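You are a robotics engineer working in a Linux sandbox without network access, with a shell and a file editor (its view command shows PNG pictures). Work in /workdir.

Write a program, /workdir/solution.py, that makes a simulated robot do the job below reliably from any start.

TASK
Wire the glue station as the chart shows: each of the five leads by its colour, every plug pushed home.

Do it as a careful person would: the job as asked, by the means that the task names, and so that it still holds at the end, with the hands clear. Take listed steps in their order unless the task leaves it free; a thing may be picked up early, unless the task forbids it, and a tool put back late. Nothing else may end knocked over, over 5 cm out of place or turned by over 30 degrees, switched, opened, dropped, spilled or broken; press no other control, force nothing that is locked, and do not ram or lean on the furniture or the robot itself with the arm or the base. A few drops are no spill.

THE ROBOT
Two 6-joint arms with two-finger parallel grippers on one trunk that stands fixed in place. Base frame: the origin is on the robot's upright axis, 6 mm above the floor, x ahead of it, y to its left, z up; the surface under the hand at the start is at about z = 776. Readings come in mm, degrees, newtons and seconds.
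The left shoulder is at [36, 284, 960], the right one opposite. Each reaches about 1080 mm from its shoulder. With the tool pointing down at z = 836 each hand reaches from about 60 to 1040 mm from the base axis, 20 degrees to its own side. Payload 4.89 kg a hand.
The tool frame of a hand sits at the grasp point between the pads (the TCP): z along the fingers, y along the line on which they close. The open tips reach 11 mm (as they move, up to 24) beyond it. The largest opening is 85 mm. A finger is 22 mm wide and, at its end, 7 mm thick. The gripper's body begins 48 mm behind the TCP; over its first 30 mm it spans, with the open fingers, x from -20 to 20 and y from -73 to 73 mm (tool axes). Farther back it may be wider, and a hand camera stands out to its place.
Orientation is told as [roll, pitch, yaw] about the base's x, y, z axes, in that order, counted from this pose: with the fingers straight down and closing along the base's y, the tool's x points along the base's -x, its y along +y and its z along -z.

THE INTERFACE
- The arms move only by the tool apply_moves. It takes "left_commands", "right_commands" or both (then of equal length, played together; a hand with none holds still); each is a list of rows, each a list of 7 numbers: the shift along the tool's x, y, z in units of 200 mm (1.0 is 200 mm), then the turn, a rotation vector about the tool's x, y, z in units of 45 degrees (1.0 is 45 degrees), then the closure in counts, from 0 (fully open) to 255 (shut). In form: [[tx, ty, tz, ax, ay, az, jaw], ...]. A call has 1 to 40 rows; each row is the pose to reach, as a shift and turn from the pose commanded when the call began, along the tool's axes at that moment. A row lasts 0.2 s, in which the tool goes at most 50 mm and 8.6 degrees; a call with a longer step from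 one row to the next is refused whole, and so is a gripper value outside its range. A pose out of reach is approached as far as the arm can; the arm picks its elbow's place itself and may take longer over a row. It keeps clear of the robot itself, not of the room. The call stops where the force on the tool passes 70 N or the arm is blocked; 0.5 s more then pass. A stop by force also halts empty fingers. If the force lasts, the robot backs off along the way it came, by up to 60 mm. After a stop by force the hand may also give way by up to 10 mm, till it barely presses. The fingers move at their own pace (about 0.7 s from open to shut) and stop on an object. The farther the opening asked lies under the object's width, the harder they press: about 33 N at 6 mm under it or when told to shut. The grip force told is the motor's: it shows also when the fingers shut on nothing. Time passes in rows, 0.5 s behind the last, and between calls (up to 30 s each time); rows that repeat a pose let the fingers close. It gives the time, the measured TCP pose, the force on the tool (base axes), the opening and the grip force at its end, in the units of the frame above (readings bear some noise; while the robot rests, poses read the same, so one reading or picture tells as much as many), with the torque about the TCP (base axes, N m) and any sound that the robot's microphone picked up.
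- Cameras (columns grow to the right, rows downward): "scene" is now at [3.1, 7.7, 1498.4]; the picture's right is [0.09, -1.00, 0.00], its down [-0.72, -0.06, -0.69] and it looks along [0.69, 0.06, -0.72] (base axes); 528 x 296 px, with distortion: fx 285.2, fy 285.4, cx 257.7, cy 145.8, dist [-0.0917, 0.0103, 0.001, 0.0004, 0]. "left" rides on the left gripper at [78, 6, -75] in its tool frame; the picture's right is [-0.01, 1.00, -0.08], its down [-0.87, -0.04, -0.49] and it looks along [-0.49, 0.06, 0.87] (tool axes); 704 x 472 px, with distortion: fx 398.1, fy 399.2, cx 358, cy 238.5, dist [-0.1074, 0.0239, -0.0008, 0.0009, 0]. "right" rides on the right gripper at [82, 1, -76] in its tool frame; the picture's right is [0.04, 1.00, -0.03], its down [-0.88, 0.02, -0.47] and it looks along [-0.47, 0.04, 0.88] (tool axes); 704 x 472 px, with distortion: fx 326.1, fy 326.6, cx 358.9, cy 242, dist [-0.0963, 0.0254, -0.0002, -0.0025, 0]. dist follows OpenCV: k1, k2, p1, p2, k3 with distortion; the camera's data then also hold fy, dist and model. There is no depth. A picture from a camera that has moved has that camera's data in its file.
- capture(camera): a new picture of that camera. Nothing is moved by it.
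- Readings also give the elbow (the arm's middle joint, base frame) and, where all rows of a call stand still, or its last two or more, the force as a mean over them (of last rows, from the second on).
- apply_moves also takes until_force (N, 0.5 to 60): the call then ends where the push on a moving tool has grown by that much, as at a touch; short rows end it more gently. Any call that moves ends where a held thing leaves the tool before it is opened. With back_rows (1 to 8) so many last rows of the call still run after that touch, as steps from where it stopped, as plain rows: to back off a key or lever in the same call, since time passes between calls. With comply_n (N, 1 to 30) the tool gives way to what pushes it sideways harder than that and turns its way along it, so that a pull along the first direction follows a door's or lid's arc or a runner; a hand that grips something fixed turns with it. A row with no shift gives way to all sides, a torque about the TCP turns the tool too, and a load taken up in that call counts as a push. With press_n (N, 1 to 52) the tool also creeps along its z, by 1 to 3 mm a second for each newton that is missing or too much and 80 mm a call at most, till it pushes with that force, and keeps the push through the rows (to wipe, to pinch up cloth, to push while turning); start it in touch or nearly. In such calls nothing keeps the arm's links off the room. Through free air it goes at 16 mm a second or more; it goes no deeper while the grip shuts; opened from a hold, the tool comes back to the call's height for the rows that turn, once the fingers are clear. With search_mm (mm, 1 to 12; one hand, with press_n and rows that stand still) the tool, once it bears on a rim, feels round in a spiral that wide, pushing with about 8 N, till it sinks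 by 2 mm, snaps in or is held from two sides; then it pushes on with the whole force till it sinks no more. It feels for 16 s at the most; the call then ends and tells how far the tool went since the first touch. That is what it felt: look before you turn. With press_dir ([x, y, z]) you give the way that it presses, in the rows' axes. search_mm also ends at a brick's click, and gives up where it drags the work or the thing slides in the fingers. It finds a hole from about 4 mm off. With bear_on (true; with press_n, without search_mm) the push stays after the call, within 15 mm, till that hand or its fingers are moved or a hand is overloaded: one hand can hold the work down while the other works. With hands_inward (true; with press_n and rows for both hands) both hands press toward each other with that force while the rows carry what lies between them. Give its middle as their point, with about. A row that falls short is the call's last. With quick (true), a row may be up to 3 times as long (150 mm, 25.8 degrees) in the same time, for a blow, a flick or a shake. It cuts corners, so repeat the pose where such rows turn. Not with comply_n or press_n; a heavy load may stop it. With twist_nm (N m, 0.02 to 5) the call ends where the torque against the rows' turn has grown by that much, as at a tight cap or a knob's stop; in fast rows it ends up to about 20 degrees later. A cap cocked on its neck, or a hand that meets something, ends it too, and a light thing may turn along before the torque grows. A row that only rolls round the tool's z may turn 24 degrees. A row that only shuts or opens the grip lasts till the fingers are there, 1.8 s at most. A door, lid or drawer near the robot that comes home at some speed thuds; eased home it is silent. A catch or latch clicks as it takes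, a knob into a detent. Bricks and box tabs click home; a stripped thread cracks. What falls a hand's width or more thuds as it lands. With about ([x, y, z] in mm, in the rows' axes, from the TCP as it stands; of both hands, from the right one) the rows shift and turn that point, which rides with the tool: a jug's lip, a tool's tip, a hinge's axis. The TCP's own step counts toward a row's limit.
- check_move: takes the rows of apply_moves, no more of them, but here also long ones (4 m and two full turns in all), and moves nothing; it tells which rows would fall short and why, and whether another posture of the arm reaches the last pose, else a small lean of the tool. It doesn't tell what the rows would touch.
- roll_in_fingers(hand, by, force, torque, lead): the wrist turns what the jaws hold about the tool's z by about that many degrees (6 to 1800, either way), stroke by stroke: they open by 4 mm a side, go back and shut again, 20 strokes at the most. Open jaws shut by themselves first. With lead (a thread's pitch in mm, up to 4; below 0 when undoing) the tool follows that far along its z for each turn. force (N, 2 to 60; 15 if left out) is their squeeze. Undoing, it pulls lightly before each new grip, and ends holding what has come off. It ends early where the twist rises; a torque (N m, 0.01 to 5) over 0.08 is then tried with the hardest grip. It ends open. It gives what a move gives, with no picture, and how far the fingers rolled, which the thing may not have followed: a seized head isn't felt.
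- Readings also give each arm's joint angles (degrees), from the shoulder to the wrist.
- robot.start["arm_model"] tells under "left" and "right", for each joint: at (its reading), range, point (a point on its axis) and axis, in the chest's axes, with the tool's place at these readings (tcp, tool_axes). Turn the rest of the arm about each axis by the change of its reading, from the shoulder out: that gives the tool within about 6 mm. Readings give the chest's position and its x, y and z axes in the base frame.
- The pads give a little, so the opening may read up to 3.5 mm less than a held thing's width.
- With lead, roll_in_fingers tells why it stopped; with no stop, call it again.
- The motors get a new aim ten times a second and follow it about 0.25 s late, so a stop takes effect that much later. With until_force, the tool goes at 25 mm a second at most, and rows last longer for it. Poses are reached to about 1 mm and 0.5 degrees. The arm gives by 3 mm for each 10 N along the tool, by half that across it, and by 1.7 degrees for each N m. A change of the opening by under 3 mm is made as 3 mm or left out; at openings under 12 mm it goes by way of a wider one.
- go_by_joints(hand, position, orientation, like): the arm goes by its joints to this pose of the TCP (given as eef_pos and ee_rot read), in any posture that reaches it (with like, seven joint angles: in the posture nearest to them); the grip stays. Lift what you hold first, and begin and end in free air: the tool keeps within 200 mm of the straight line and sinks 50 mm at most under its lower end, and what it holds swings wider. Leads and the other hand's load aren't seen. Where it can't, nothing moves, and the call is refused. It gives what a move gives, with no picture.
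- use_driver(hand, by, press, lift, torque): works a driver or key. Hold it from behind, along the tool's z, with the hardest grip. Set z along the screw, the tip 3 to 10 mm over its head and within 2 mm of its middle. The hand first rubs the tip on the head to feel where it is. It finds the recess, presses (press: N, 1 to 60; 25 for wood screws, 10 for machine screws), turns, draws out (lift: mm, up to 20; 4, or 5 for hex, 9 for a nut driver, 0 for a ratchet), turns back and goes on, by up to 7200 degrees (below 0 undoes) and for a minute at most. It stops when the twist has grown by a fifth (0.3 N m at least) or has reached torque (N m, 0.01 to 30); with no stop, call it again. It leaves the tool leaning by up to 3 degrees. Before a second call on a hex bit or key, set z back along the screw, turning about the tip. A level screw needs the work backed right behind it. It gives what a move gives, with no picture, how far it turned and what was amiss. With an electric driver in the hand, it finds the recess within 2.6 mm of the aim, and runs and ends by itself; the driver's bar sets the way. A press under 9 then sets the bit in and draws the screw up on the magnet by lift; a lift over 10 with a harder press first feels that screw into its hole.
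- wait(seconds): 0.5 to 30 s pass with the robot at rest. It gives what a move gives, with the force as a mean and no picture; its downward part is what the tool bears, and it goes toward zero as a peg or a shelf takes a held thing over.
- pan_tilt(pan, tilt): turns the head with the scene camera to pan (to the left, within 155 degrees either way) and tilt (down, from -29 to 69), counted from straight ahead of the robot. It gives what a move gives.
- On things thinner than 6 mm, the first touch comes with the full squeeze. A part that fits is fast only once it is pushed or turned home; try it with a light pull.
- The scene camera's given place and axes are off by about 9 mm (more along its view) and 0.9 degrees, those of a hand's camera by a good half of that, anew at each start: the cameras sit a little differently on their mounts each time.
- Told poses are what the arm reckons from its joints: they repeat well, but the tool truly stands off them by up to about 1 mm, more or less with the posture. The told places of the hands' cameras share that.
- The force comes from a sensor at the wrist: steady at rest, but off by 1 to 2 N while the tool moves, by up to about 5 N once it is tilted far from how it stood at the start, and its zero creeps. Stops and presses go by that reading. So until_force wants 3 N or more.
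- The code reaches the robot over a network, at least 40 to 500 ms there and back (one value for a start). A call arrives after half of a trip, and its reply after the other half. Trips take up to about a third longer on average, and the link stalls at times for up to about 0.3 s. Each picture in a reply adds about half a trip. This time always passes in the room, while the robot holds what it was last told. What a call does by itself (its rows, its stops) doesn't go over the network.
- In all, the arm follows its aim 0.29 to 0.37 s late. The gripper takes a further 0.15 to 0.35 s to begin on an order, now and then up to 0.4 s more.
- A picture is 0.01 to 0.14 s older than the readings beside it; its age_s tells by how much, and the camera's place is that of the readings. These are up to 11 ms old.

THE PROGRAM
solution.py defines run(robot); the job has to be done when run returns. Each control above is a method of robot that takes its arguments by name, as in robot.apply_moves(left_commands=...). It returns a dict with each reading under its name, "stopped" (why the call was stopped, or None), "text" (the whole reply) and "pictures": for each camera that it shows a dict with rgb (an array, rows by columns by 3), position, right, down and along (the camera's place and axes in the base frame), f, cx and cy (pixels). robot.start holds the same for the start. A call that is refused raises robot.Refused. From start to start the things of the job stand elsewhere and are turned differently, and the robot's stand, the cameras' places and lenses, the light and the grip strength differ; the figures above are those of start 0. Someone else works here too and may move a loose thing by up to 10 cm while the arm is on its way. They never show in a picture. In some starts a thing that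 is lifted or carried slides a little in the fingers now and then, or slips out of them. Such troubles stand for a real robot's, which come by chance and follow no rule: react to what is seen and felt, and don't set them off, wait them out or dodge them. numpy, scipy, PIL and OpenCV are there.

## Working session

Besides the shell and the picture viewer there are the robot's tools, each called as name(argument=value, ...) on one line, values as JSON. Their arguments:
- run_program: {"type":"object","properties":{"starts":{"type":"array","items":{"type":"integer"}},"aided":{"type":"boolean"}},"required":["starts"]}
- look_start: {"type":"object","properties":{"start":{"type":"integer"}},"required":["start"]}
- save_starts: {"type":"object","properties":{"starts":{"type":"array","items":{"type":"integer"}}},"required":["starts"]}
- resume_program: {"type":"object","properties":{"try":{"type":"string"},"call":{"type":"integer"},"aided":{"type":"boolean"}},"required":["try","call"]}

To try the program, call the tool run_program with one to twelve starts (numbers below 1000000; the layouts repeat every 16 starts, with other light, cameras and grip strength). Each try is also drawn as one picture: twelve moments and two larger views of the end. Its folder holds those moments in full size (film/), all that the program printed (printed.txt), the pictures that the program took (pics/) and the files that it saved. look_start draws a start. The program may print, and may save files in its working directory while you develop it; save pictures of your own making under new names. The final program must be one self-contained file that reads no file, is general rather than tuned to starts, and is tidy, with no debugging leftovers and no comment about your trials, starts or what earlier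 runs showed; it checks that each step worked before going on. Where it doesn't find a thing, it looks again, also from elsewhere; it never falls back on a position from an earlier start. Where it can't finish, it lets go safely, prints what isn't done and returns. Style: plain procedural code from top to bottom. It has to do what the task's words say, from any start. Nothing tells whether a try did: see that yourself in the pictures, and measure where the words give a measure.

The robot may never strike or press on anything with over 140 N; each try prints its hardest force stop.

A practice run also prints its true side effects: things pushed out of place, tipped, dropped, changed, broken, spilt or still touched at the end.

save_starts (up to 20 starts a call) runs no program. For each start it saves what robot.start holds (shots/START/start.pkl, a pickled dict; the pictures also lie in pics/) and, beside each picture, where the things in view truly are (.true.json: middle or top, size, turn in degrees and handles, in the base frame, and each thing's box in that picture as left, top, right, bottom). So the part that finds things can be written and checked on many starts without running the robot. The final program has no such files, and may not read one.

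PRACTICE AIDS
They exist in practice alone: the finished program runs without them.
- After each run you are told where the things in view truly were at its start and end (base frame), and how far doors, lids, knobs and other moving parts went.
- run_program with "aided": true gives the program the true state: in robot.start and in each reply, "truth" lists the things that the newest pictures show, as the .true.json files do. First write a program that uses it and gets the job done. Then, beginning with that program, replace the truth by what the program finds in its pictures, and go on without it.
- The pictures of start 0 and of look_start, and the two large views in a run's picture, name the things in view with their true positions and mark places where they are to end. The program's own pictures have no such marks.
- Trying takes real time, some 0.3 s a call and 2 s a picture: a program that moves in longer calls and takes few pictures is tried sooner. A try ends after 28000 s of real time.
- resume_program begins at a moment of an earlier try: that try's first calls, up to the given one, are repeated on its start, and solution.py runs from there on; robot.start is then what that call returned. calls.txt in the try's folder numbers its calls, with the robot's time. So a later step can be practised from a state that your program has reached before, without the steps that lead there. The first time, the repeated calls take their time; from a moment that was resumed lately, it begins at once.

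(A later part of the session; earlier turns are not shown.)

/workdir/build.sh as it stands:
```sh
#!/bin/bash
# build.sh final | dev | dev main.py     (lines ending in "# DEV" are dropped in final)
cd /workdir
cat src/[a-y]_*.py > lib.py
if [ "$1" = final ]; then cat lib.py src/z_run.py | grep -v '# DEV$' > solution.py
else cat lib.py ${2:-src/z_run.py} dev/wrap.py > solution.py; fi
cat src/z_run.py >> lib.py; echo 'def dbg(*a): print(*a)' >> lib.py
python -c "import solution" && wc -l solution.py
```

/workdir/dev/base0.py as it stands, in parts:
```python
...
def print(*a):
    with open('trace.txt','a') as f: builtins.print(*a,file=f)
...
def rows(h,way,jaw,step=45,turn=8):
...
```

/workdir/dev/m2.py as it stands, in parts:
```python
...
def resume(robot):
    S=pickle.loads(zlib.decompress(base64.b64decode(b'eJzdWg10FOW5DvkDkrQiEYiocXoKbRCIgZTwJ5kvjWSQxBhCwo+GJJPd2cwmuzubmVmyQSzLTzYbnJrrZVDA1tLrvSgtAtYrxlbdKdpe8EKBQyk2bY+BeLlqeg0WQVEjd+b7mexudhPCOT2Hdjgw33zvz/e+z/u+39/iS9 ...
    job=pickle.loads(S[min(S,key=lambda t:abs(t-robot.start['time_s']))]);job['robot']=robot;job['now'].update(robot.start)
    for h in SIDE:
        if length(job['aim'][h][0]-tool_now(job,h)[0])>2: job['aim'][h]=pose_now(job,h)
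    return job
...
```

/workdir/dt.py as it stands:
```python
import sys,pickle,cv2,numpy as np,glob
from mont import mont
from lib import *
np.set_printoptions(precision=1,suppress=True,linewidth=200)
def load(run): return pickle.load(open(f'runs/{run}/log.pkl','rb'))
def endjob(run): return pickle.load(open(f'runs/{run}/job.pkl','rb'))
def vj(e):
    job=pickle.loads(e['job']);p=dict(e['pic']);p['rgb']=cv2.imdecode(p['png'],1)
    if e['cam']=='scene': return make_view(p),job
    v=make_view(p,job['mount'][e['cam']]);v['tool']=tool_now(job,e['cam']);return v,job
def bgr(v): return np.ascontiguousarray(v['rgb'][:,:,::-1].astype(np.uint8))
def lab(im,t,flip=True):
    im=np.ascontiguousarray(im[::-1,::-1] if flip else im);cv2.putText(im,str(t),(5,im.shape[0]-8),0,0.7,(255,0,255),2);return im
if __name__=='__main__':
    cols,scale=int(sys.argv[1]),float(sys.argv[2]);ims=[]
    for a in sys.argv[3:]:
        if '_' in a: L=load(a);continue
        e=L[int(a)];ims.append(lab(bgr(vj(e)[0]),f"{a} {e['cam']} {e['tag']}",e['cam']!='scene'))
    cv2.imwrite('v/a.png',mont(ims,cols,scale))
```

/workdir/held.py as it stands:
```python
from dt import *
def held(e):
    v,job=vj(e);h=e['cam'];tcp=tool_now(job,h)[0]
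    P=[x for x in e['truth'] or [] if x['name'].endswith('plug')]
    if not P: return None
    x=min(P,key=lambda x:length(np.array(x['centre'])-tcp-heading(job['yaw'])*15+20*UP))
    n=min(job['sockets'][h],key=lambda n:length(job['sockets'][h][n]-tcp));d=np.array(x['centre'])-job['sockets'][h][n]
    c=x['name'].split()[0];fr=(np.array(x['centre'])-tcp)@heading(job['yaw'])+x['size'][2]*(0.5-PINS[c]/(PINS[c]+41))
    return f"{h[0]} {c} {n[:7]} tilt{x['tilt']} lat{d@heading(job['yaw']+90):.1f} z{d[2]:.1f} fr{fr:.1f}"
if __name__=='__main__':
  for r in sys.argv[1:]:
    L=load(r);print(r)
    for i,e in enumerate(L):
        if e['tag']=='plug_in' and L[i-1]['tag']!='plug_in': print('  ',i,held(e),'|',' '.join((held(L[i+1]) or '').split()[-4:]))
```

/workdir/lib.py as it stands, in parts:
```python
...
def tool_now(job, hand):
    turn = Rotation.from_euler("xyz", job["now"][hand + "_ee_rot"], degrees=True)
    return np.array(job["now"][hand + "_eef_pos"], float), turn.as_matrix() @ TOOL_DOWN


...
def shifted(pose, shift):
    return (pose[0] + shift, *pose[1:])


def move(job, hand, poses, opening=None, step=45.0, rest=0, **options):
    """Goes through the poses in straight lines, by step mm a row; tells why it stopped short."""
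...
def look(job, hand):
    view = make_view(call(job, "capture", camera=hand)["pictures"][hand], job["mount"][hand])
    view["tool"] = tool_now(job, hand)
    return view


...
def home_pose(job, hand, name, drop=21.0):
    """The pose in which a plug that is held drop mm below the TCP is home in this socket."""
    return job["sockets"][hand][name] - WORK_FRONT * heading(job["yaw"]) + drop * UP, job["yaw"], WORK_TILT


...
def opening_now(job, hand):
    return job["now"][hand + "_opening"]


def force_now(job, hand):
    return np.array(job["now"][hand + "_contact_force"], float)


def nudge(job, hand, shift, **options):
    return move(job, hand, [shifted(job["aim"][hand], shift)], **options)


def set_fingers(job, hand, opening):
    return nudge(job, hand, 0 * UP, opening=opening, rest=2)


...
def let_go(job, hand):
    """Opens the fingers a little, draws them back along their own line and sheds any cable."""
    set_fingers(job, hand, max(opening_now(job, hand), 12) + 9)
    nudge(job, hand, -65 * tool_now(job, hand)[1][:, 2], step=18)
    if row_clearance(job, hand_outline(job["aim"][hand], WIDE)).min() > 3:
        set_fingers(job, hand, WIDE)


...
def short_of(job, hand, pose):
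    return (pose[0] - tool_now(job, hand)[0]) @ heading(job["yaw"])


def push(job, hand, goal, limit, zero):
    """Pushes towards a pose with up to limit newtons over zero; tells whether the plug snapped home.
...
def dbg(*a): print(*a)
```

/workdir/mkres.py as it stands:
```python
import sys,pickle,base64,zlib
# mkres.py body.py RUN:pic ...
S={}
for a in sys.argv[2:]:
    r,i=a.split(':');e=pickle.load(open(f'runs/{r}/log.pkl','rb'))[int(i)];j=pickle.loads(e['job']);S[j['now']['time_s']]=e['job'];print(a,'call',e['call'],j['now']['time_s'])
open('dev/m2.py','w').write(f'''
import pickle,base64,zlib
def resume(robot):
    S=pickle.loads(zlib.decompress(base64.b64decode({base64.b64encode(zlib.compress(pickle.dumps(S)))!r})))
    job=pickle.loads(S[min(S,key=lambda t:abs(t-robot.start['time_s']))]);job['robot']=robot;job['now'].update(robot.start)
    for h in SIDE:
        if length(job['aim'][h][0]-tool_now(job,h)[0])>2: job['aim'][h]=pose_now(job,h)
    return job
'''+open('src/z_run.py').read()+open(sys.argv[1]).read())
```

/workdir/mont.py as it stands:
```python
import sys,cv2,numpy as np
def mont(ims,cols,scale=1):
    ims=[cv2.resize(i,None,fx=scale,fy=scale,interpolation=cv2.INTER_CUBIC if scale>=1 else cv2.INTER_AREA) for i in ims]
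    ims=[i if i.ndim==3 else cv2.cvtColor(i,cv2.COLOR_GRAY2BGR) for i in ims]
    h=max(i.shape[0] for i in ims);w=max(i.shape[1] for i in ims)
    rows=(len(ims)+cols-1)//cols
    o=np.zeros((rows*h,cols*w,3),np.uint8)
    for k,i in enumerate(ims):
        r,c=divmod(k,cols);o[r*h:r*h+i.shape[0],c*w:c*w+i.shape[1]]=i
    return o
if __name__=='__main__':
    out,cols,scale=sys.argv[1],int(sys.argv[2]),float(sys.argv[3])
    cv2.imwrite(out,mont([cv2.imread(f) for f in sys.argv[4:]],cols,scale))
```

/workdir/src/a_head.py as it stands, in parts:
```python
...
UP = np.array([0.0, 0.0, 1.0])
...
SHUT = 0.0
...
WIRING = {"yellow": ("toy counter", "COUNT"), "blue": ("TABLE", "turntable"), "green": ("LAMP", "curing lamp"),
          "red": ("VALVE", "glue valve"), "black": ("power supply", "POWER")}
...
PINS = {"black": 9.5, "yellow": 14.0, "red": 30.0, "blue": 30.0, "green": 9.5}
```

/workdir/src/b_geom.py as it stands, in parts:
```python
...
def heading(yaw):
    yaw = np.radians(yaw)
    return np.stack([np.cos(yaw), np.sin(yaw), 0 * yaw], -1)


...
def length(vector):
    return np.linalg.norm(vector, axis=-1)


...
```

```bash
cd /workdir && cat > shp.py <<'E'
import sys,re,glob,numpy as np
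from dt import endjob,heading
# shoulder-push profile: distance of TCP before socket face, load, lateral, vertical
def parse(l):
    m=re.search(r'#(\d+) t=\S+ (\S+) (left|right) n=\d+ \[(.*?)\] \[(.*?)\] F \[(.*?)\] op (\S+)(.*)',l)
    if not m: return None
    f=lambda s:np.array([float(x) for x in s.split(',')])
    return dict(c=int(m[1]),fn=m[2],h=m[3],p=f(m[4]),r=f(m[5]),F=f(m[6]),op=float(m[7]),rest=m[8])
if __name__=='__main__':
  only=sys.argv[1]
  for r in sys.argv[2:]:
    job=endjob(r);a=heading(job['yaw']);s=heading(job['yaw']+90);rows=[];res=None
    for l in open(f'runs/{r}/trace.txt'):
        e=parse(l)
        if e: rows.append(e)
        if l.startswith('take'): rows=[];res=None
        if l.startswith('push_shoulder'): res='ok' if 'True' in l else 'fail';name=l.split(',')[1].strip()
        if l.startswith('plug_in') and res and only in (res,'all'):
            S=job['sockets'][rows[0]['h']][name]
            print(r,name,res,'#',rows[0]['c'])
            print('   ',' '.join(f"{(S-e['p'])@a:.1f}:{-e['F']@a:.0f}({e['F']@s:.0f},{e['F'][2]:.0f})z{(e['p']-S)[2]:.0f}"+(f"o{e['op']:.0f}" if abs(e['op']-rows[i]['op'])>0.8 else '')+('*' if 'snap' in e['rest'] else '') for i,e in enumerate(rows[1:-3])))
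E
python shp.py fail 013_start2 013_start3 013_start5 013_start11
```

```text
013_start2 toy counter fail # 108
    48.4:2(0,0)z21 40.2:2(0,0)z21 40.0:9(-3,1)z21 37.4:10(-1,1)z21 37.1:13(-3,0)z21 33.4:10(-2,-1)z21 32.7:16(-1,2)z21 32.6:22(-1,0)z21 31.6:25(-1,1)z21 31.6:27(-2,1)z22 31.9:7(2,-1)z21 32.0:3(2,-2)z21 32.1:2(1,0)z22o22 63.0:2(0,1)z16 63.3:2(-0,1)z16o8 54.5:3(0,0)z15 54.4:8(0,1)z15 54.1:16(-0,1)z15 53.8:22(-3,1)z15 53.6:27(-2,1)z15 53.0:34(-3,1)z14 52.9:40(-4,3)z14 52.7:45(-4,2)z14 52.5:53(-5,4)z15 52.3:59(-5,4)z15 51.9:60(-3,3)z15 51.8:63(-2,3)z15 53.0:12(6,1)z15
013_start2 COUNT fail # 179
    47.4:3(1,1)z22 36.8:-1(1,-2)z21 36.8:6(-2,-1)z21 35.6:10(-0,-1)z21 33.7:10(-2,-1)z21 31.7:14(-1,-1)z21 31.6:20(-1,2)z21 29.8:22(-0,2)z21 29.8:27(-1,2)z21 30.0:5(3,-2)z21 30.1:3(1,-0)z21 30.1:2(1,0)z22o22 61.0:2(0,0)z15 61.0:2(1,0)z15o8 54.0:3(1,1)z15 53.8:7(0,1)z15 53.2:15(-0,1)z15 53.0:21(-1,1)z15 52.8:27(-1,2)z15 52.7:32(-1,3)z15 52.0:40(-4,2)z15 51.9:46(-2,3)z15 51.8:51(-2,2)z15 51.6:56(-2,2)z15 51.4:62(-3,3)z15 52.2:13(2,0)z15
013_start2 glue valve fail # 342
    65.4:3(1,0)z20 61.5:3(0,0)z20 61.2:9(1,0)z20 60.8:17(-0,3)z21 60.6:23(1,3)z21 60.4:26(-0,5)z22 60.9:7(-0,1)z22 65.8:2(1,0)z21 63.4:2(1,0)z20 63.3:2(1,-1)z23 60.8:3(1,0)z23 60.8:9(0,1)z23 60.5:16(1,2)z24 60.2:23(-0,5)z24 59.3:26(0,6)z26 60.1:7(2,3)z26 65.0:2(1,-1)z24 62.7:3(1,-0)z23 64.2:2(0,0)z17 60.1:3(0,-0)z17 59.9:9(0,1)z18 59.4:15(1,2)z18 58.9:24(-1,6)z19 58.2:26(1,7)z21 59.1:3(1,0)z18 64.6:2(1,0)z18 63.2:2(1,-0)z17 64.7:2(1,-0)z26 58.7:3(1,-0)z25 58.4:9(-1,1)z26 57.8:17(0,4)z27 56.9:21(0,6)z29 55.7:24(0,9)z31 54.6:25(-0,11)z33 53.9:25(0,11)z34 52.7:24(1,11)z35 51.5:23(1,12)z37 50.1:24(1,13)z39 48.3:24(0,14)z41 45.4:17(0,10)z41 39.0:3(1,-0)z37 37.6:7(1,3)z38 35.2:9(1,4)z40 32.6:8(2,4)z41 28.9:3(1,-0)z39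 26.9:6(1,2)z40 24.9:7(0,3)z41 21.7:7(1,2)z41 22.3:4(1,0)z40 28.3:3(0,-0)z40 65.2:2(-0,3)z26 67.6:8(-2,9)z23 48.0:3(1,0)z19 47.7:10(0,3)z19 47.4:15(-0,6)z20 45.7:18(-0,11)z21 43.3:21(-0,16)z23 40.4:20(0,16)z26 37.8:20(0,18)z27 34.9:19(1,18)z29 31.7:17(0,19)z30 28.3:16(-1,19)z32 26.0:14(-1,18)z33 22.7:13(-0,18)z33 21.7:18(-2,16)z34 22.0:10(-2,15)z34 26.7:5(-0,10)z32 64.2:1(0,2)z15 65.0:2(1,-0)z16 47.6:4(0,-0)z17 47.3:10(-1,2)z18 46.4:15(1,5)z19 45.0:18(0,8)z21 42.4:19(1,10)z23 40.2:18(0,11)z25 35.4:13(1,9)z26 33.3:13(0,9)z27 30.6:13(0,10)z29 27.1:12(1,10)z30 24.5:11(1,10)z31 21.9:10(1,8)z32 22.5:7(-0,8)z32 24.6:5(1,-1)z31 23.5:2(0,0)z31o22 57.0:2(1,0)z15 57.0:2(1,0)z15o8 40.3:3(1,-0)z15 37.0:3(0,-0)z16 37.0:3(0,0)z16
013_start2 POWER fail # 544
    42.5:-0(-3,-1)z23 34.5:-2(-3,-1)z22 34.6:5(-2,-1)z22 33.8:10(-2,1)z22 32.2:14(-0,-1)z22 32.0:20(0,0)z22 31.0:22(-1,-0)z22 30.9:26(-0,2)z22 31.3:-1(-6,-3)z21 31.3:-1(-4,-2)z21 31.4:-1(-3,-1)z23o22 61.9:-1(-3,-1)z17 61.8:-1(-3,-0)z16o8 55.0:0(-3,-1)z15 54.5:5(-3,-0)z15 54.2:10(-4,-0)z15 53.5:18(-3,-1)z15 53.0:23(-5,-1)z15 52.7:30(-4,0)z16 52.3:36(-5,0)z16 51.6:39(-7,1)z15 51.3:45(-5,0)z15 51.2:51(-3,1)z15 50.9:60(-1,2)z15 52.1:9(-7,-1)z15o10
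013_start3 curing lamp fail # 372
    42.1:2(1,-0)z21 34.3:2(1,-1)z21 34.1:8(-0,-1)z21 33.5:13(1,1)z21 32.1:16(2,0)z21 31.5:22(3,1)z21 31.2:26(1,1)z21 31.5:2(1,-3)z21 31.6:1(1,-2)z21 31.6:2(1,-1)z22o22 63.2:1(1,-0)z16 63.1:1(1,-0)z16o7 56.3:2(1,-1)z15 56.0:7(2,-0)z15 55.3:18(2,-1)z15 55.1:25(1,-1)z15 54.8:30(2,-1)z14 53.9:34(1,-1)z13 53.5:42(1,-3)z12 53.4:50(2,-1)z12 53.3:55(1,0)z12 53.1:63(3,1)z12 54.4:6(1,-3)z13
013_start3 LAMP fail # 413
    41.8:1(1,-1)z20 33.5:0(1,-1)z20 33.4:7(2,0)z20 32.7:12(2,0)z21 31.1:17(-0,0)z21 31.0:23(-0,1)z21 30.9:25(0,1)z21 31.1:4(2,-2)z21 31.2:1(2,-2)z20 31.4:1(2,-0)z21o22 62.5:1(1,-0)z16 62.4:1(1,-0)z16o7 56.4:1(2,-1)z15 56.2:7(1,-1)z15 56.0:16(1,-0)z15 55.8:22(-0,-0)z14 55.4:28(0,-1)z14 53.4:32(0,-3)z13 53.3:37(0,-2)z13 53.1:46(-1,0)z13 52.9:51(-2,0)z13 52.9:58(-1,1)z12 52.9:61(-1,0)z13 54.1:7(4,-2)z14
013_start3 glue valve fail # 517
    65.5:1(1,-0)z22 55.3:1(0,-1)z22 53.9:2(-1,-1)z22 50.7:2(-1,-1)z22 49.0:2(-1,-0)z22 47.5:6(-1,-0)z22 46.2:12(-1,1)z22 43.7:11(1,1)z23 40.6:10(0,0)z22 39.6:14(2,1)z23 39.1:23(-0,2)z23 38.8:23(1,1)z23 38.5:25(0,-1)z23 39.0:0(4,-2)z22 39.0:1(2,-3)z22 39.0:1(1,-0)z23o22 70.2:1(1,0)z16 70.3:1(2,-0)z15o8 63.4:1(1,-1)z15 63.3:7(1,-1)z15 63.0:17(1,0)z14 62.8:22(1,-0)z14 62.5:29(1,1)z14 61.8:34(0,1)z14 61.6:44(-0,2)z14 60.5:47(0,2)z14 60.4:54(1,3)z14 60.3:59(1,2)z14 60.2:63(-0,3)z14 61.2:7(3,-2)z14
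013_start3 POWER fail # 605
    42.4:2(-1,1)z22 34.7:2(-1,1)z21 34.8:8(-0,1)z22 33.7:15(2,2)z22 33.2:20(2,4)z22 31.7:23(2,2)z22 31.6:24(1,2)z22 31.2:26(2,3)z22 31.6:4(-3,-1)z22 31.6:2(-3,-1)z22 31.8:1(-1,2)z22o22 62.9:1(-0,1)z16 62.8:1(-1,1)z16o7 56.1:2(-1,1)z15 55.7:8(-1,2)z16 55.6:14(-0,2)z15 55.3:23(1,1)z15 54.8:28(1,0)z14 54.1:34(1,-1)z13 53.6:40(1,-2)z12 53.1:47(3,-1)z11 52.8:51(3,-0)z11 52.7:60(4,1)z11 54.4:9(-3,-1)z12
013_start5 COUNT fail # 107
    46.8:1(0,1)z21 36.1:-1(1,0)z20 35.9:5(1,0)z21 35.1:10(-1,0)z21 32.8:11(-1,3)z21 31.6:14(-1,2)z21 30.7:18(-2,2)z21 30.5:26(-2,4)z21 30.8:4(3,-1)z20 30.9:-2(3,-0)z20 31.3:0(1,1)z22o22 61.8:-0(0,1)z17 61.7:-0(1,1)z17o7 55.4:1(1,1)z15 54.9:8(-1,1)z15 55.0:14(0,1)z15 54.9:21(-1,3)z15 54.4:26(-1,2)z15 53.7:32(-1,3)z14 53.6:40(-3,3)z14 53.5:45(-3,4)z14 53.3:52(-3,4)z15 53.2:58(-2,4)z15 53.2:7(4,-0)z15
013_start5 toy counter fail # 177
    47.1:1(2,-1)z22 36.0:-1(3,-2)z21 36.0:7(2,-1)z21 34.2:9(4,0)z21 33.3:13(4,1)z21 31.1:15(3,-0)z22 31.0:22(4,2)z22 30.7:24(3,1)z22 31.0:4(0,-3)z21 31.1:1(2,-3)z21 31.6:0(2,-1)z22o22 62.7:-0(2,-1)z16 62.7:0(2,-0)z16o9 55.1:2(2,-1)z15 54.9:7(1,-0)z15 54.8:15(2,0)z15o8 54.4:22(3,1)z15 54.2:28(3,1)z14 53.9:33(2,1)z14 53.7:40(1,2)z14 53.6:45(3,1)z15 53.4:52(2,2)z15 53.0:61(3,4)z15 52.6:5(2,-2)z16
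013_start5 curing lamp fail # 306
    42.1:1(-0,1)z21 33.4:-1(-0,1)z21 33.2:7(1,0)z21 31.6:10(1,2)z21 30.9:17(1,3)z21 29.4:22(-0,4)z21 29.3:24(-0,2)z21 29.7:2(-0,-3)z21 29.7:2(0,-1)z21 29.9:1(0,1)z22o21 61.2:0(0,1)z15 61.1:0(0,2)z15o7 54.5:1(0,2)z15 54.3:7(0,2)z15 53.7:14(0,1)z15 53.4:24(-0,2)z14 53.2:30(0,1)z14 52.9:36(-1,1)z13 52.3:42(0,-1)z12 52.1:46(-1,-1)z11 51.8:55(0,2)z10 51.7:58(1,1)z10 51.6:62(-1,1)z10 52.6:8(1,-0)z13
013_start5 power supply fail # 489
    41.5:1(3,-0)z20 33.2:-0(2,-1)z19 33.1:7(3,1)z20 32.8:13(3,2)z20 31.3:16(4,2)z21 31.1:22(3,4)z21 29.7:21(4,1)z21 29.6:28(5,2)z21 29.9:4(3,-3)z20 30.0:1(2,-3)z20 29.8:1(3,-0)z21o22 61.1:0(3,-0)z16 61.2:0(3,-0)z16o7 56.9:1(2,-0)z16 54.9:4(4,0)z16 54.0:9(2,0)z16 53.6:16(3,1)z15 53.5:23(3,0)z15 53.0:29(3,0)z15 52.7:34(2,-0)z14 52.0:40(3,-0)z14 51.9:47(4,0)z14 51.7:53(4,1)z14 51.5:59(3,2)z14 52.4:8(2,-2)z15
013_start11 LAMP fail # 380
    41.6:-0(0,0)z22 34.5:-1(1,-0)z21 34.6:5(0,-1)z21 32.3:5(2,-3)z20 31.3:11(1,-2)z20 30.8:16(-0,-0)z20 29.9:21(-1,0)z20 29.7:25(-2,1)z21 30.0:2(2,-3)z20 30.0:-0(1,-2)z20 29.9:0(1,1)z21o22 61.2:-0(1,1)z16 61.1:-1(1,1)z16o9 50.7:-2(1,3)z17 50.9:5(-0,3)z17 49.8:11(-2,4)z17o6 49.7:17(-1,4)z17 49.6:23(-2,4)z17 49.5:31(-2,5)z17 49.4:36(-2,4)z17 49.1:44(-3,5)z18 48.9:50(-2,6)z18 36.5:0(2,3)z23o9 36.7:-1(1,3)z23
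```

```bash
cd /workdir && python held.py 013_start2 013_start3 013_start5 013_start11
```

```text
013_start2
   38 r yellow toy cou tilt90 lat0.7 z0.2 fr27.7 | tilt91 lat-1.5 z-0.8 fr79.2
   48 r yellow COUNT tilt90 lat0.1 z0.1 fr25.7 | tilt91 lat-2.0 z-0.9 fr79.0
   62 r green curing  tilt90 lat0.1 z0.4 fr26.7 | tilt90 lat-0.3 z-0.6 fr58.7
   68 r green LAMP tilt90 lat-0.2 z0.2 fr25.9 | tilt90 lat0.5 z-0.8 fr79.9
   74 r red glue va tilt77 lat2.0 z-6.8 fr33.3 | tilt75 lat0.2 z-4.8 fr32.4
   87 l red VALVE tilt90 lat-0.6 z1.0 fr28.4 | tilt90 lat-0.5 z-1.0 fr81.8
   93 l black power s tilt90 lat-0.2 z1.2 fr26.9 | tilt90 lat0.2 z-0.8 fr59.7
   99 l black POWER tilt90 lat0.5 z1.4 fr26.3 | tilt88 lat-4.2 z0.4 fr78.5
   105 r blue TABLE tilt89 lat0.6 z0.2 fr26.0 | tilt88 lat37.6 z0.2 fr77.1
013_start3
   40 r yellow COUNT tilt90 lat1.2 z0.6 fr26.4 | tilt90 lat0.5 z0.6 fr82.0
   54 r yellow toy cou tilt90 lat1.0 z0.4 fr26.2 | tilt90 lat0.4 z0.4 fr82.1
   60 r blue turntab tilt89 lat-0.0 z-0.5 fr27.3 | tilt90 lat0.5 z0.5 fr84.7
   68 r blue TABLE tilt92 lat1.3 z0.6 fr27.2 | tilt93 lat0.5 z4.6 fr27.4
   76 r green curing  tilt93 lat1.2 z-0.4 fr27.4 | tilt96 lat-2.1 z-2.4 fr83.7
   82 r green LAMP tilt93 lat0.5 z-1.4 fr25.8 | tilt95 lat-0.8 z-1.4 fr81.2
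   90 r red VALVE tilt90 lat1.1 z-0.4 fr27.8 | tilt90 lat0.5 z0.6 fr84.3
   96 r red glue va tilt89 lat2.0 z-0.5 fr27.9 | tilt90 lat0.7 z0.5 fr83.3
   102 l black power s tilt89 lat-0.9 z-0.2 fr26.9 | tilt90 lat-1.0 z0.8 fr84.1
   108 l black POWER tilt90 lat0.1 z0.8 fr27.5 | tilt89 lat-2.2 z0.8 fr80.4
013_start5
   38 r yellow COUNT tilt90 lat0.5 z-0.2 fr26.4 | tilt91 lat1.1 z-1.2 fr80.6
   50 l yellow toy cou tilt90 lat-0.0 z0.8 fr26.2 | tilt90 lat-0.5 z0.8 fr83.2
   56 r blue turntab tilt90 lat0.2 z-0.1 fr27.0 | tilt90 lat0.0 z-0.1 fr83.7
   62 r blue TABLE tilt90 lat0.7 z0.9 fr26.4 | tilt90 lat0.5 z-0.1 fr84.6
   68 r green curing  tilt90 lat1.0 z-0.0 fr25.6 | tilt93 lat1.0 z-2.0 fr80.2
   74 r green LAMP tilt90 lat0.3 z0.8 fr25.8 | tilt93 lat-1.1 z-1.2 fr80.8
   80 r red VALVE tilt92 lat-0.1 z-0.1 fr24.8 | tilt90 lat0.6 z-0.1 fr83.0
   86 l black POWER tilt90 lat-0.2 z0.8 fr26.3 | tilt91 lat-0.4 z-0.2 fr82.4
   94 l black power s tilt90 lat0.4 z0.9 fr25.8 | tilt91 lat-1.6 z-0.1 fr81.1
013_start11
   39 l yellow toy cou tilt90 lat0.7 z-1.5 fr33.7 | tilt90 lat0.2 z-0.5 fr66.7
   45 l red VALVE tilt90 lat0.5 z1.6 fr27.9 | tilt90 lat-0.2 z0.6 fr60.3
   51 l yellow COUNT tilt90 lat-0.8 z0.6 fr27.3 | tilt90 lat0.4 z0.6 fr59.9
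   59 l blue turntab tilt91 lat-0.1 z1.9 fr26.6 | tilt90 lat0.1 z0.9 fr59.9
   65 r blue TABLE tilt90 lat0.1 z0.9 fr26.0 | tilt90 lat0.2 z-0.1 fr85.2
   73 r red glue va tilt90 lat0.9 z0.1 fr28.5 | tilt90 lat0.2 z0.1 fr86.1
   79 r green curing  tilt90 lat0.4 z1.1 fr27.9 | tilt90 lat-0.1 z0.1 fr85.4
   85 r green LAMP tilt97 lat-0.7 z-0.1 fr26.8 | tilt93 lat-0.0 z-2.1 fr66.7
   91 l black power s tilt90 lat-0.9 z0.5 fr25.6 | tilt90 lat-0.4 z0.5 fr58.5
   97 l black POWER tilt90 lat-0.2 z0.7 fr25.4 | tilt90 lat0.3 z0.7 fr57.1
```

```bash
cd /workdir && python shp.py ok 013_start0 013_start1 013_start2 013_start3 013_start5 013_start11 | cut -c1-700
```

```text
013_start0 toy counter ok # 132
    47.5:-1(-0,-1)z22 30.1:-3(0,-2)z21 30.0:6(0,0)z21 29.4:10(2,1)z21 29.2:18(2,1)z21 29.1:23(0,2)z21 28.6:-1(-2,-3)z21 28.7:-1(0,-3)z21 28.9:-1(0,-0)z22o22 59.7:-1(0,-0)z17 59.7:-1(1,-0)z17o7 52.9:-1(1,-0)z15 52.0:5(-0,-0)z16 50.8:7(-1,0)z15* 49.0:12(-0,1)z16 49.5:1(0,-1)z16
013_start1 LAMP ok # 254
    41.7:1(-0,-1)z22 34.0:-1(1,-3)z22 33.9:7(-0,-1)z22 33.4:11(0,-0)z22 32.3:15(-3,1)z22 30.7:20(-3,0)z22 30.6:24(-1,1)z22 30.5:24(-1,1)z22 30.5:27(-1,1)z22 30.8:2(3,-3)z21 30.9:0(1,-3)z21 31.0:1(0,-1)z22o22 62.5:1(1,-1)z16 62.0:0(0,-1)z16o8 51.5:1(1,-2)z15 51.2:7(0,-1)z15 50.7:15(-0,-1)z15 50.5:20(-0,-0)z15 50.4:27(-1,-1)z14 49.1:32(-1,-1)z14 46.8:33(-2,-0)z14* 47.3:4(1,-3)z15
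013_start1 VALVE ok # 317
    65.5:1(-3,-2)z22 45.1:0(-1,-2)z21 44.7:4(-0,-4)z21 43.0:8(-1,-2)z22 40.6:8(-1,-2)z21 38.3:7(-1,-2)z22 36.7:11(0,-2)z22 35.5:17(-0,-2)z22 34.8:20(-0,-1)z22 34.4:25(-0,-1)z22 34.6:5(-4,-4)z21 34.6:1(-4,-6)z21 34.5:1(-2,-3)z22o22 65.4:1(-1,-2)z15 65.4:1(-1,-2)z15o8 56.7:2(-2,-2)z14 56.2:9(-0,-3)z15 55.9:16(0,-1)z14 55.7:21(-0,-1)z14 53.7:20(-0,-1)z15 51.3:20(0,-1)z15 48.9:21(1,-1)z15 46.7:24(2,-1)z15* 47.3:4(-3,-2)z15
013_start2 LAMP ok # 301
    42.2:3(1,-1)z22 33.2:2(1,-0)z21 33.0:8(1,-1)z21 32.9:14(0,-0)z21 31.3:18(-2,-0)z21 31.1:24(-2,1)z21 29.2:23(0,1)z21 27.2:20(1,0)z21 27.0:26(0,1)z21 27.3:7(0,-2)z21 27.5:3(2,-3)z21 27.5:2(1,0)z23o22 58.9:2(1,0)z17 59.0:3(0,-0)z16o8 51.5:4(1,-1)z15 51.2:9(-1,-0)z15 50.5:16(1,0)z15o10 50.3:20(-0,0)z15 50.1:29(-2,2)z15o11 49.8:34(-1,2)z15 48.1:37(-1,2)z15* 48.3:4(3,-0)z15
013_start2 VALVE ok # 468
    65.4:-1(-3,-1)z22 55.4:-1(-3,-2)z22 53.5:-0(-2,-1)z22 50.6:-1(-3,-2)z21 47.9:-1(-3,-1)z21 46.8:2(-1,0)z22 45.7:7(-1,1)z22 44.3:10(-1,-0)z22 42.2:10(-2,-2)z21 39.5:9(-2,-2)z21 38.4:14(-1,0)z21 38.2:21(1,-0)z21 36.4:20(-0,1)z21 36.5:22(-0,-0)z21 36.4:24(-1,0)z21 36.5:-0(-8,-4)z21 36.6:-3(-6,-3)z21 36.5:-1(-2,-1)z22o22 68.2:-1(-2,-1)z16 68.2:-1(-3,-1)z16o7 60.1:1(-3,-1)z17 59.9:5(-3,0)z17 59.5:11(-2,1)z16 59.4:18(-1,0)z16 59.2:26(-0,2)z16 59.1:30(1,1)z16 58.8:38(1,2)z16 55.8:34(-1,0)z16 51.6:30(-2,-0)z16 48.4:28(-2,-0)z16* 48.7:4(-8,-4)z16
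013_start2 TABLE ok # 588
    65.6:3(0,-0)z20 44.7:2(0,0)z20 44.6:9(-3,2)z20 43.7:11(-1,0)z20 41.3:13(-2,-0)z20 39.1:14(-1,-0)z20 37.9:17(-1,1)z20 37.0:24(-2,2)z20 36.8:25(-2,2)z20 36.7:28(-2,0)z20 36.8:7(1,-2)z20 36.9:2(0,-2)z20 37.5:2(0,0)z22o22 68.0:3(0,1)z16 67.9:3(0,1)z16o8 62.1:3(-0,0)z15 61.8:9(1,0)z16 61.6:14(-1,1)z15 61.2:22(-1,2)z15 60.6:28(-2,2)z15 60.4:34(-2,3)z15 60.2:40(-2,4)z15 59.3:45(-0,3)z15 56.0:41(-1,2)z16 52.0:38(2,2)z16 48.8:34(1,2)z16* 49.1:8(3,-2)z15
013_start3 COUNT ok # 119
    46.5:1(1,-1)z22 37.5:1(2,-1)z22 37.2:8(-2,-0)z22 36.4:11(-2,0)z22 32.9:9(-1,0)z22 32.3:14(-2,1)z22 31.2:20(-3,1)z23 30.8:23(-2,1)z23 30.4:25(-1,0)z23 30.6:3(3,-3)z22 30.7:-0(3,-2)z22 30.8:1(1,-0)z23o22 62.2:1(1,-1)z16 62.2:1(0,-1)z16o7 54.8:3(1,-1)z16 54.5:10(-0,-0)z16 54.3:17(-1,0)z16 54.2:23(-2,0)z16 54.0:28(-2,0)z16 53.7:36(-3,0)z15 49.7:32(-2,1)z16* 50.5:5(3,-1)z16
013_start3 toy counter ok # 210
    47.4:2(1,-0)z22 38.5:2(1,0)z21 36.9:6(-2,-0)z22 36.1:11(-3,-0)z22 34.9:15(-3,0)z22 31.4:9(0,-2)z22 31.0:18(-2,0)z22 30.4:22(-2,1)z22 30.3:27(-3,2)z22 30.6:3(3,-1)z22 30.6:0(4,-1)z21 31.2:1(1,-0)z22o22 61.7:1(1,-0)z16 61.7:1(0,0)z15o8 55.8:2(1,0)z15 55.5:7(1,0)z15 55.1:16(-1,1)z15 54.9:22(-3,-0)z15 54.8:27(-1,-0)z15 54.2:35(-2,-0)z15 54.1:41(-2,1)z15 53.9:47(-5,2)z15 53.7:54(-4,3)z15 49.1:47(-3,2)z16* 49.9:7(5,0)z16
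013_start3 turntable ok # 253
    66.4:1(1,-0)z20 45.7:-1(1,-1)z20 45.6:8(2,1)z21 43.4:7(1,1)z21 40.9:8(1,1)z21 39.3:11(1,2)z21 38.4:16(0,2)z21 37.6:21(1,3)z21 36.9:27(1,1)z21 37.0:-2(0,-3)z21 37.1:1(1,-2)z21 37.0:1(1,0)z22o22 68.1:1(1,0)z15 68.2:1(2,0)z15o7 61.7:2(3,-0)z15 61.5:8(2,-1)z15 61.2:17(2,0)z15 61.1:23(2,1)z15 60.6:29(1,1)z15 55.0:21(0,-1)z15 52.4:19(1,-1)z15 50.5:20(1,0)z15* 50.6:4(1,-2)z15
013_start3 TABLE ok # 307
    65.9:1(1,-1)z20 58.3:2(1,-0)z20 58.2:7(1,1)z21 58.2:17(-0,2)z21 57.9:23(-1,3)z21 57.8:26(-1,3)z21 57.8:4(2,-1)z21 63.6:2(1,-0)z21 62.5:1(1,-0)z20 64.1:1(2,-1)z23 58.2:3(1,0)z24 58.1:8(1,0)z24 57.9:17(-1,2)z24 57.9:23(-1,3)z25 57.8:26(-1,3)z25 58.2:4(2,-1)z24 63.3:1(1,-0)z25 63.2:1(1,-0)z23 64.2:2(2,-1)z17 53.7:1(1,-1)z18 51.4:2(-1,-0)z18 48.5:2(0,-0)z18 47.4:6(1,0)z18 46.4:11(-1,1)z18 45.0:15(1,1)z18 43.5:18(-0,2)z18 41.9:20(1,2)z19 41.0:22(-0,2)z19 39.4:23(1,2)z19 38.8:25(0,1)z19 38.7:2(3,0)z19 38.8:-2(4,-0)z19 39.2:1(1,-0)z19o22 69.5:1(1,-0)z15 69.5:1(1,-0)z15o7 63.5:2(1,-0)z16 63.3:7(1,2)z16 63.0:17(1,2)z16 62.7:23(-1,2)z16 61.9:27(-1,2)z16 61.7:35(-1,3)z16 55.3:22(-0,2)z17 52.6:20(-0
013_start3 VALVE ok # 470
    65.3:1(1,-0)z21 57.3:1(1,-0)z22 55.2:3(-1,-0)z21 52.1:2(-1,-0)z21 50.2:2(-1,-0)z21 48.1:5(1,0)z21 47.7:8(-0,1)z21 46.4:12(1,1)z21 42.4:8(1,0)z21 40.1:11(1,0)z21 39.9:17(-1,2)z21 38.9:23(-1,1)z22 38.9:25(1,2)z22 39.3:3(2,-2)z21 39.4:1(2,-1)z21 39.1:1(1,-0)z22o22 70.2:0(1,0)z16 70.2:0(2,-0)z16o8 63.1:2(2,-0)z15 62.9:7(2,-0)z15 62.6:17(-0,1)z15 62.4:24(0,2)z15 62.0:29(1,0)z15 61.6:35(1,2)z16 61.5:43(1,3)z16 61.3:49(1,3)z16 54.2:36(1,3)z16 50.5:29(0,-0)z16* 50.2:4(4,-2)z16
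013_start3 power supply ok # 566
    41.4:2(-1,1)z21 34.3:1(-0,1)z22 34.2:8(-1,1)z22 33.7:15(0,3)z22 31.8:18(-0,3)z22 30.8:21(-1,4)z22 30.7:24(-1,3)z22 30.6:27(-0,3)z23 31.0:2(-0,-2)z22 31.1:2(-1,-2)z22 31.6:1(-0,1)z23o22 62.0:1(-0,1)z16 62.0:1(-1,1)z16o7 55.4:2(-1,1)z15 55.1:7(-0,0)z15 54.7:18(-1,2)z15 54.4:25(-1,2)z15 54.2:30(-0,0)z14 53.7:37(-0,-0)z13 50.9:36(-0,-0)z13* 51.1:3(-2,-1)z15
013_start5 turntable ok # 220
    65.4:0(1,1)z22 45.3:0(-0,1)z21 45.1:7(-1,2)z21 43.8:9(-0,1)z21 41.5:10(0,2)z21 40.4:15(-0,2)z21 37.4:14(0,1)z21 37.3:22(2,2)z22 36.1:21(-0,2)z22 36.1:26(-0,3)z22 36.0:1(1,-2)z21 36.1:1(0,-1)z21 36.2:1(0,1)z22o22 67.3:-0(-0,2)z16 67.2:0(0,1)z16o7 61.2:0(1,1)z16 60.9:7(-0,2)z16 60.6:12(0,3)z16 60.3:22(-1,4)z16 60.2:28(0,4)z16 60.0:35(0,4)z16 59.8:40(0,3)z16 56.2:38(-1,2)z16 51.1:29(0,2)z16 48.9:31(1,2)z16* 49.3:4(1,-1)z16
013_start5 TABLE ok # 264
    65.6:1(0,1)z22 43.6:-0(1,1)z21 43.5:6(0,0)z21 42.0:8(-0,2)z21 41.4:13(-1,3)z21 38.0:10(0,1)z21 37.2:16(-1,2)z21 36.2:21(-2,3)z21 36.0:25(-1,2)z22 36.3:4(1,-0)z21 36.4:2(0,1)z21 36.6:1(0,1)z22o22 67.1:0(0,1)z16 67.0:1(0,1)z16o9 61.6:2(0,1)z15o8 61.6:11(-1,1)z15 61.5:16(-1,1)z15 61.3:25(-1,2)z15 60.1:26(-1,2)z15 60.0:32(-1,3)z15 59.9:39(-3,4)z15 56.1:35(-1,3)z15 50.4:26(1,1)z15* 49.5:-1(3,-1)z15
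013_start5 LAMP ok # 348
    42.8:0(0,1)z21 33.0:-1(1,0)z21 32.9:6(1,2)z21 32.6:13(-2,2)z21 30.4:16(-3,1)z21 30.2:23(-3,2)z21 28.8:21(-2,2)z21 28.5:22(-1,2)z21 28.4:26(-3,3)z21 28.7:3(3,-2)z21 28.7:1(1,-1)z21 29.1:1(-0,1)z22o22 59.7:0(0,2)z16 59.6:0(0,1)z16o9 53.6:2(-0,1)z15 53.3:6(1,0)z15 52.9:16(-0,2)z15 51.6:19(-0,1)z14o18 52.0:27(-4,2)z14o10 51.8:35(-4,2)z14 51.7:41(-4,3)z14 48.4:38(-1,2)z14* 48.7:5(4,1)z14
013_start5 VALVE ok # 389
    65.0:1(1,1)z20 52.8:1(1,-1)z19 52.5:5(1,-1)z19 48.3:2(0,-2)z18 45.4:2(1,-2)z18 43.8:6(-0,-0)z18 43.3:10(-1,1)z18 41.1:11(0,1)z19 40.9:17(-0,2)z19 37.1:15(1,1)z19 36.1:19(0,1)z19 34.7:23(0,2)z19 34.7:28(-2,2)z19 34.8:1(3,-1)z19 35.0:2(1,-1)z19 35.3:1(1,1)z19o22 66.2:-0(0,2)z14 66.1:0(1,1)z14o8 61.3:1(1,1)z15 61.0:8(-1,2)z15 60.4:15(-0,3)z15 60.2:21(0,4)z15 60.1:28(-2,3)z15 59.9:36(-1,4)z15 59.9:43(-2,5)z15 56.8:39(-1,3)z16 51.8:31(1,3)z16 48.4:31(0,3)z16* 49.3:3(3,-1)z16
013_start5 POWER ok # 437
    41.9:2(2,-1)z19 33.2:-1(2,-2)z19 33.1:6(4,-1)z19 32.8:12(5,1)z19 31.4:15(4,-0)z19 30.4:20(4,0)z19 28.7:21(3,0)z20 27.2:22(4,1)z19 26.9:25(3,0)z19 27.1:4(-0,-3)z19 27.1:1(1,-3)z19 27.8:1(2,-1)z21o22 58.3:1(2,-1)z16 58.2:1(2,-0)z16o9 50.8:1(2,-2)z16 50.4:7(2,-0)z16 50.3:15(2,-0)z15o8* 50.7:4(1,-1)z16
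013_start11 TABLE ok # 244
    65.2:0(-0,-0)z22 45.2:-0(0,-0)z22 45.2:6(-1,0)z22 44.4:11(-1,2)z22 41.1:6(1,-0)z22 38.8:8(-1,-0)z22 38.0:14(-1,0)z22 37.8:19(-2,2)z22 36.0:21(-2,1)z22 35.9:25(-3,1)z22 36.2:2(2,-2)z22 36.2:-1(3,-2)z21 36.2:-1(0,0)z23o22 67.7:-0(0,1)z17 67.8:-1(0,0)z17o9 63.1:1(0,1)z16 62.8:8(0,1)z16o8 62.2:14(-1,2)z16 62.0:19(-1,2)z16 61.9:25(-2,3)z16 61.9:34(-2,2)z17 58.3:29(-2,2)z16 54.1:23(-1,2)z16 50.7:22(-0,0)z17* 51.1:3(2,-1)z17
013_start11 glue valve ok # 301
    65.8:-0(1,0)z21 46.7:-2(1,-2)z20 46.7:3(0,0)z20 45.0:6(-0,0)z20 42.9:6(-0,1)z20 41.0:9(-0,2)z20 40.7:14(-1,1)z20 38.7:19(0,2)z20 38.5:23(0,2)z21 38.7:2(3,-0)z20 38.8:-1(1,0)z20 39.0:-1(1,-0)z21o22 69.8:-1(1,0)z15 69.8:-1(1,0)z16o9 63.6:5(2,3)z15 63.3:7(0,0)z16o6 63.1:15(-0,2)z15 63.0:20(1,2)z16 62.7:29(-0,2)z16 60.2:28(-0,2)z16 56.2:23(0,1)z16 53.1:19(0,0)z16 50.9:24(0,1)z16* 51.4:0(3,-1)z16
013_start11 curing lamp ok # 343
    42.2:-1(0,0)z22 34.7:-1(1,-1)z22 34.6:6(2,0)z22 33.1:10(1,-0)z21 32.7:15(1,-0)z21 31.2:19(0,3)z21 31.0:24(-0,2)z22 31.4:2(1,-2)z21 31.5:-1(0,-3)z21 31.6:-1(0,0)z22o22 62.5:-1(0,0)z16 62.6:-1(0,0)z16o9 56.1:1(0,0)z15 56.4:10(1,-0)z15o7 56.4:16(-0,2)z15 56.1:25(0,2)z15 53.6:23(-0,1)z15 51.4:25(-0,2)z15* 51.6:0(3,0)z15
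```

```bash
cd /workdir && cat dev/b.py; python - <<'E'
from dt import *
L=load('013_start2')
for i in (38,39):
    print([x for x in L[i]['truth'] if 'yellow' in x['name']])
E
python dt.py 2 1.0 013_start2 38 39 013_start3 76 77
```

```text
def run(robot):
    job=resume(robot);hand='right';name='TABLE'
    A=np.array([heading(job['yaw']),heading(job['yaw']+90),UP]);ahead=A[0]
    home=home_pose(job,hand,name,20.8);S=job['sockets'][hand][name]
    nudge(job,hand,0*UP,rest=2)
    f0=np.array(job['now']['right_contact_force']);t0=np.array(job['now']['right_torque'])
    def rd(tag):
        f=np.array(job['now']['right_contact_force'])-f0;t=np.array(job['now']['right_torque'])-t0
        p=tool_now(job,hand)[0];ts=t*1000+np.cross(p-S,f)
        dbg('R',tag,'pos',A@(p-home[0]),'F',A@f,'Tsock',A@ts,job['now']['right_ee_rot'],job['sounds'][-1]);return A@f
    move(job,hand,[shifted(home,-24*ahead)],step=3,rest=2);f=rd('g')
    for i in range(30):
        nudge(job,hand,np.array([2.0*(f[0]>-24),f[1]/7,f[2]/6])@A,rest=2);f=rd('g')
        if f[0]<-24 and abs(f[1:]).max()<2.5: break
    nudge(job,hand,f[0]/3.5*ahead);short=(home[0]-tool_now(job,hand)[0])@ahead
    start=home_pose(job, hand, name, 15.2)
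    nudge(job, hand, 0 * UP, opening=22, rest=2)
    move(job, hand, [shifted(start, -(short + 32) * ahead)], step=8)
    nudge(job, hand, 0 * UP, opening=8, rest=2)
    nudge(job,hand,7*ahead,step=2,rest=2);f=rd('s')
    for i in range(30):
        nudge(job,hand,np.array([2.5*(f[0]>-56),f[1]/7,f[2]/6])@A,rest=2);f=rd('s')
        if (f[0]<-56 and abs(f[1:]).max()<2) or 'snap' in job['sounds'][-1]: break
    look(job,hand)
    if 'snap' not in ' '.join(job['sounds'][-3:]):
      for d in ((1.5,0),(-3,0),(1.5,1.5),(0,-3),(0,1.5)):
        nudge(job,hand,np.array([0,*d])@A,rest=2);rd('w')
    let_go(job,hand);look(job,hand)
[{'name': 'yellow lead', 'centre': [673.0, -141.0, 714.0], 'corners': [[750.0, -285.0, 709.0], [754.0, 45.0, 743.0], [721.0, 35.0, 737.0], [679.0, -281.0, 706.0]], 'top_z': 743.0}, {'name': 'yellow plug', 'centre': [778.0, 43.0, 743.0], 'size': [12.0, 12.0, 53.0], 'yaw': 148.0, 'tilt': 90, 'foot_top_z': [736.0, 749.0]}, {'name': 'yellow plug', 'centre': [765.0, -241.0, 710.0], 'size': [12.0, 12.0, 53.0], 'yaw': 168.0, 'tilt': 90, 'foot_top_z': [704.0, 716.0]}]
[{'name': 'yellow lead', 'centre': [679.0, -140.0, 714.0], 'corners': [[749.0, -284.0, 709.0], [771.0, 40.0, 742.0], [741.0, 33.0, 737.0], [675.0, -274.0, 706.0]], 'top_z': 742.0}, {'name': 'yellow plug', 'centre': [795.0, 39.0, 742.0], 'size': [12.0, 12.0, 53.0], 'yaw': 68.0, 'tilt': 91, 'foot_top_z': [735.0, 749.0]}, {'name': 'yellow plug', 'centre': [766.0, -241.0, 710.0], 'size': [12.0, 12.0, 53.0], 'yaw': 168.0, 'tilt': 90, 'foot_top_z': [704.0, 716.0]}]
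```

View /workdir/v/a.png

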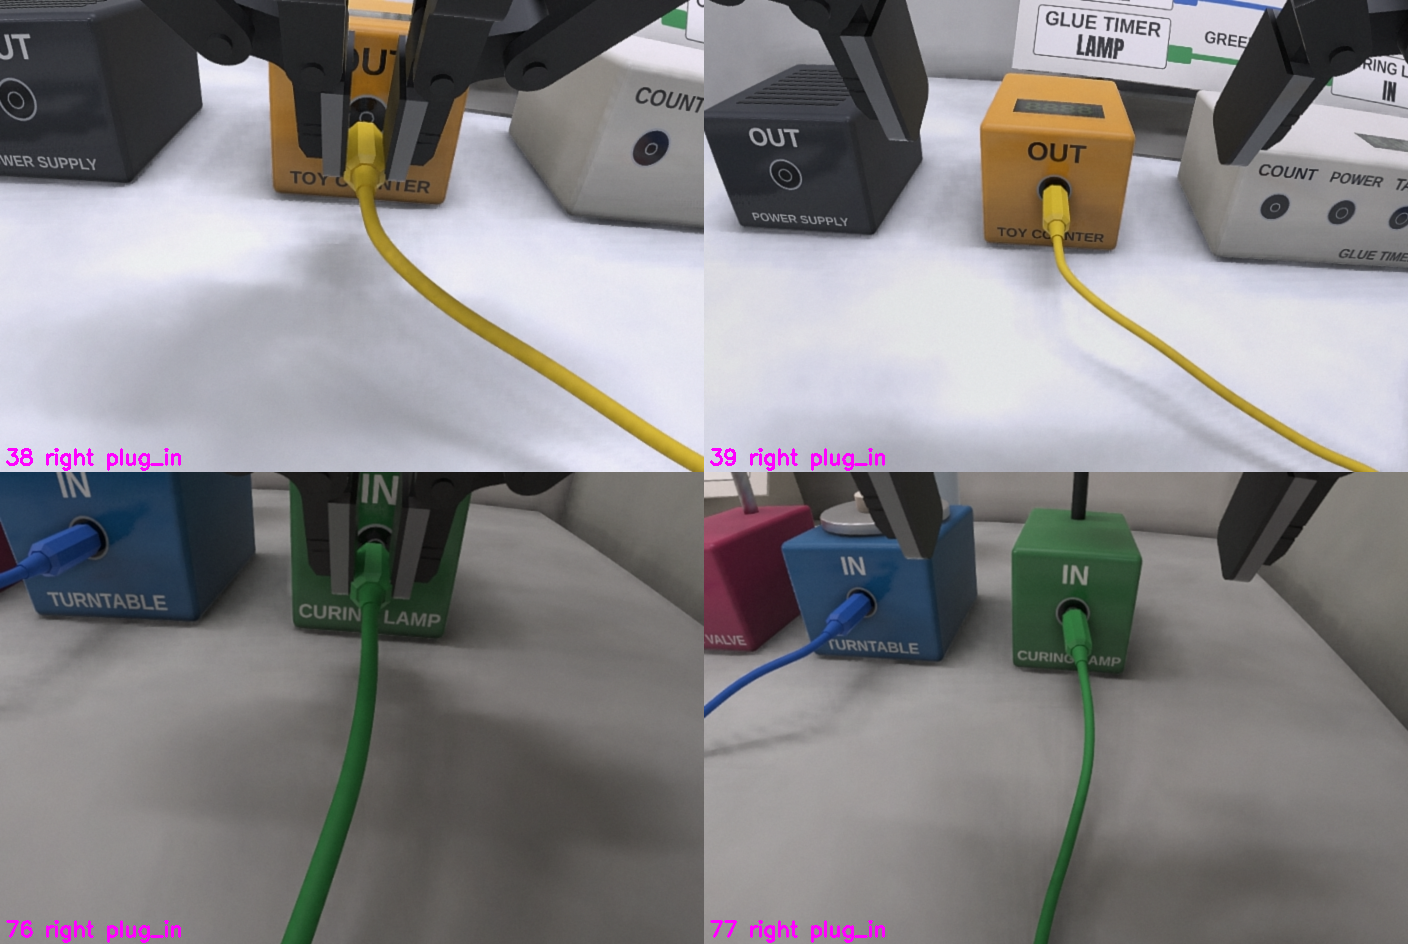

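```bash
cd /workdir && cat > dev/b.py <<'E'

def run(robot):
    job=resume(robot);hand=job['hand']
    A=np.array([heading(job['yaw']),heading(job['yaw']+90),UP]);ahead=A[0]
    tcp=tool_now(job,hand)[0]
    name=min(job['sockets'][hand],key=lambda n:length(job['sockets'][hand][n]-tcp));S=job['sockets'][hand][name]
    colour=[c for c in WIRING if name in WIRING[c]][0]
    aim=shifted(job['aim'][hand],(1.15*PINS[colour]+5)*ahead)
    f0=force_now(job,hand)
    def rd(tag):
        f=force_now(job,hand)-f0
        dbg('R',tag,'pos',A@(tool_now(job,hand)[0]-S),'F',A@f,job['now'][hand+'_ee_rot'],opening_now(job,hand),job['sounds'][-1]);return A@f
    def tr():
        look(job,hand)
        P=[x for x in job['now']['truth'] if x['name']==colour+' plug']
        x=min(P,key=lambda x:length(np.array(x['centre'])-S));dbg('R truth',A@(np.array(x['centre'])-S),x['tilt'],x['yaw'])
    tr()
    move(job, hand, [aim], step=2, until_force=5)
    push(job, hand, shifted(aim, 4 * ahead), 23, f0);rd('body');tr()
    short=short_of(job,hand,aim)
    level=home_pose(job, hand, name, 15.2)
    set_fingers(job, hand, 22)
    move(job, hand, [shifted(level, -(short+28) * ahead)], step=8,rest=1);rd('back');tr()
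    f0=force_now(job,hand)
    set_fingers(job, hand, 8);rd('8')
    move(job, hand, [shifted(level, -14 * ahead)], step=2, until_force=4);rd('touch')
    nudge(job,hand,-1.8*ahead,rest=1);rd('off')
    set_fingers(job, hand, SHUT);rd('shut');tr()
    for i in range(14):
        e=A@(level[0]-tool_now(job,hand)[0])
        nudge(job,hand,np.array([2.5,e[1]*.7,e[2]*.7])@A,rest=1);f=rd('s')
        if f[0]<-45 or 'snap' in job['sounds'][-1]: break
    tr()
    if 'snap' not in ' '.join(job['sounds'][-3:]):
      for d in ((1.5,0),(-3,0),(1.5,1.5),(0,-3),(0,1.5),(3,0),(-6,0),(3,3),(0,-6),(0,3)):
        nudge(job,hand,np.array([np.clip((46+f[0])/3,0,2),*d])@A,rest=1,step=1);f=rd('w')
        if 'snap' in job['sounds'][-1]: break
    nudge(job,hand,f[0]/3*ahead)
    let_go(job,hand);tr()
E
python mkres.py dev/b.py 013_start2:38 013_start5:38 013_start3:76 013_start3:96 013_start5:68 && bash build.sh dev dev/m2.py
```

```text
013_start2:38 call 110 181.3
013_start5:38 call 109 229.8
013_start3:76 call 374 611.7
013_start3:96 call 519 835.9
013_start5:68 call 308 604.3
1319 solution.py
```

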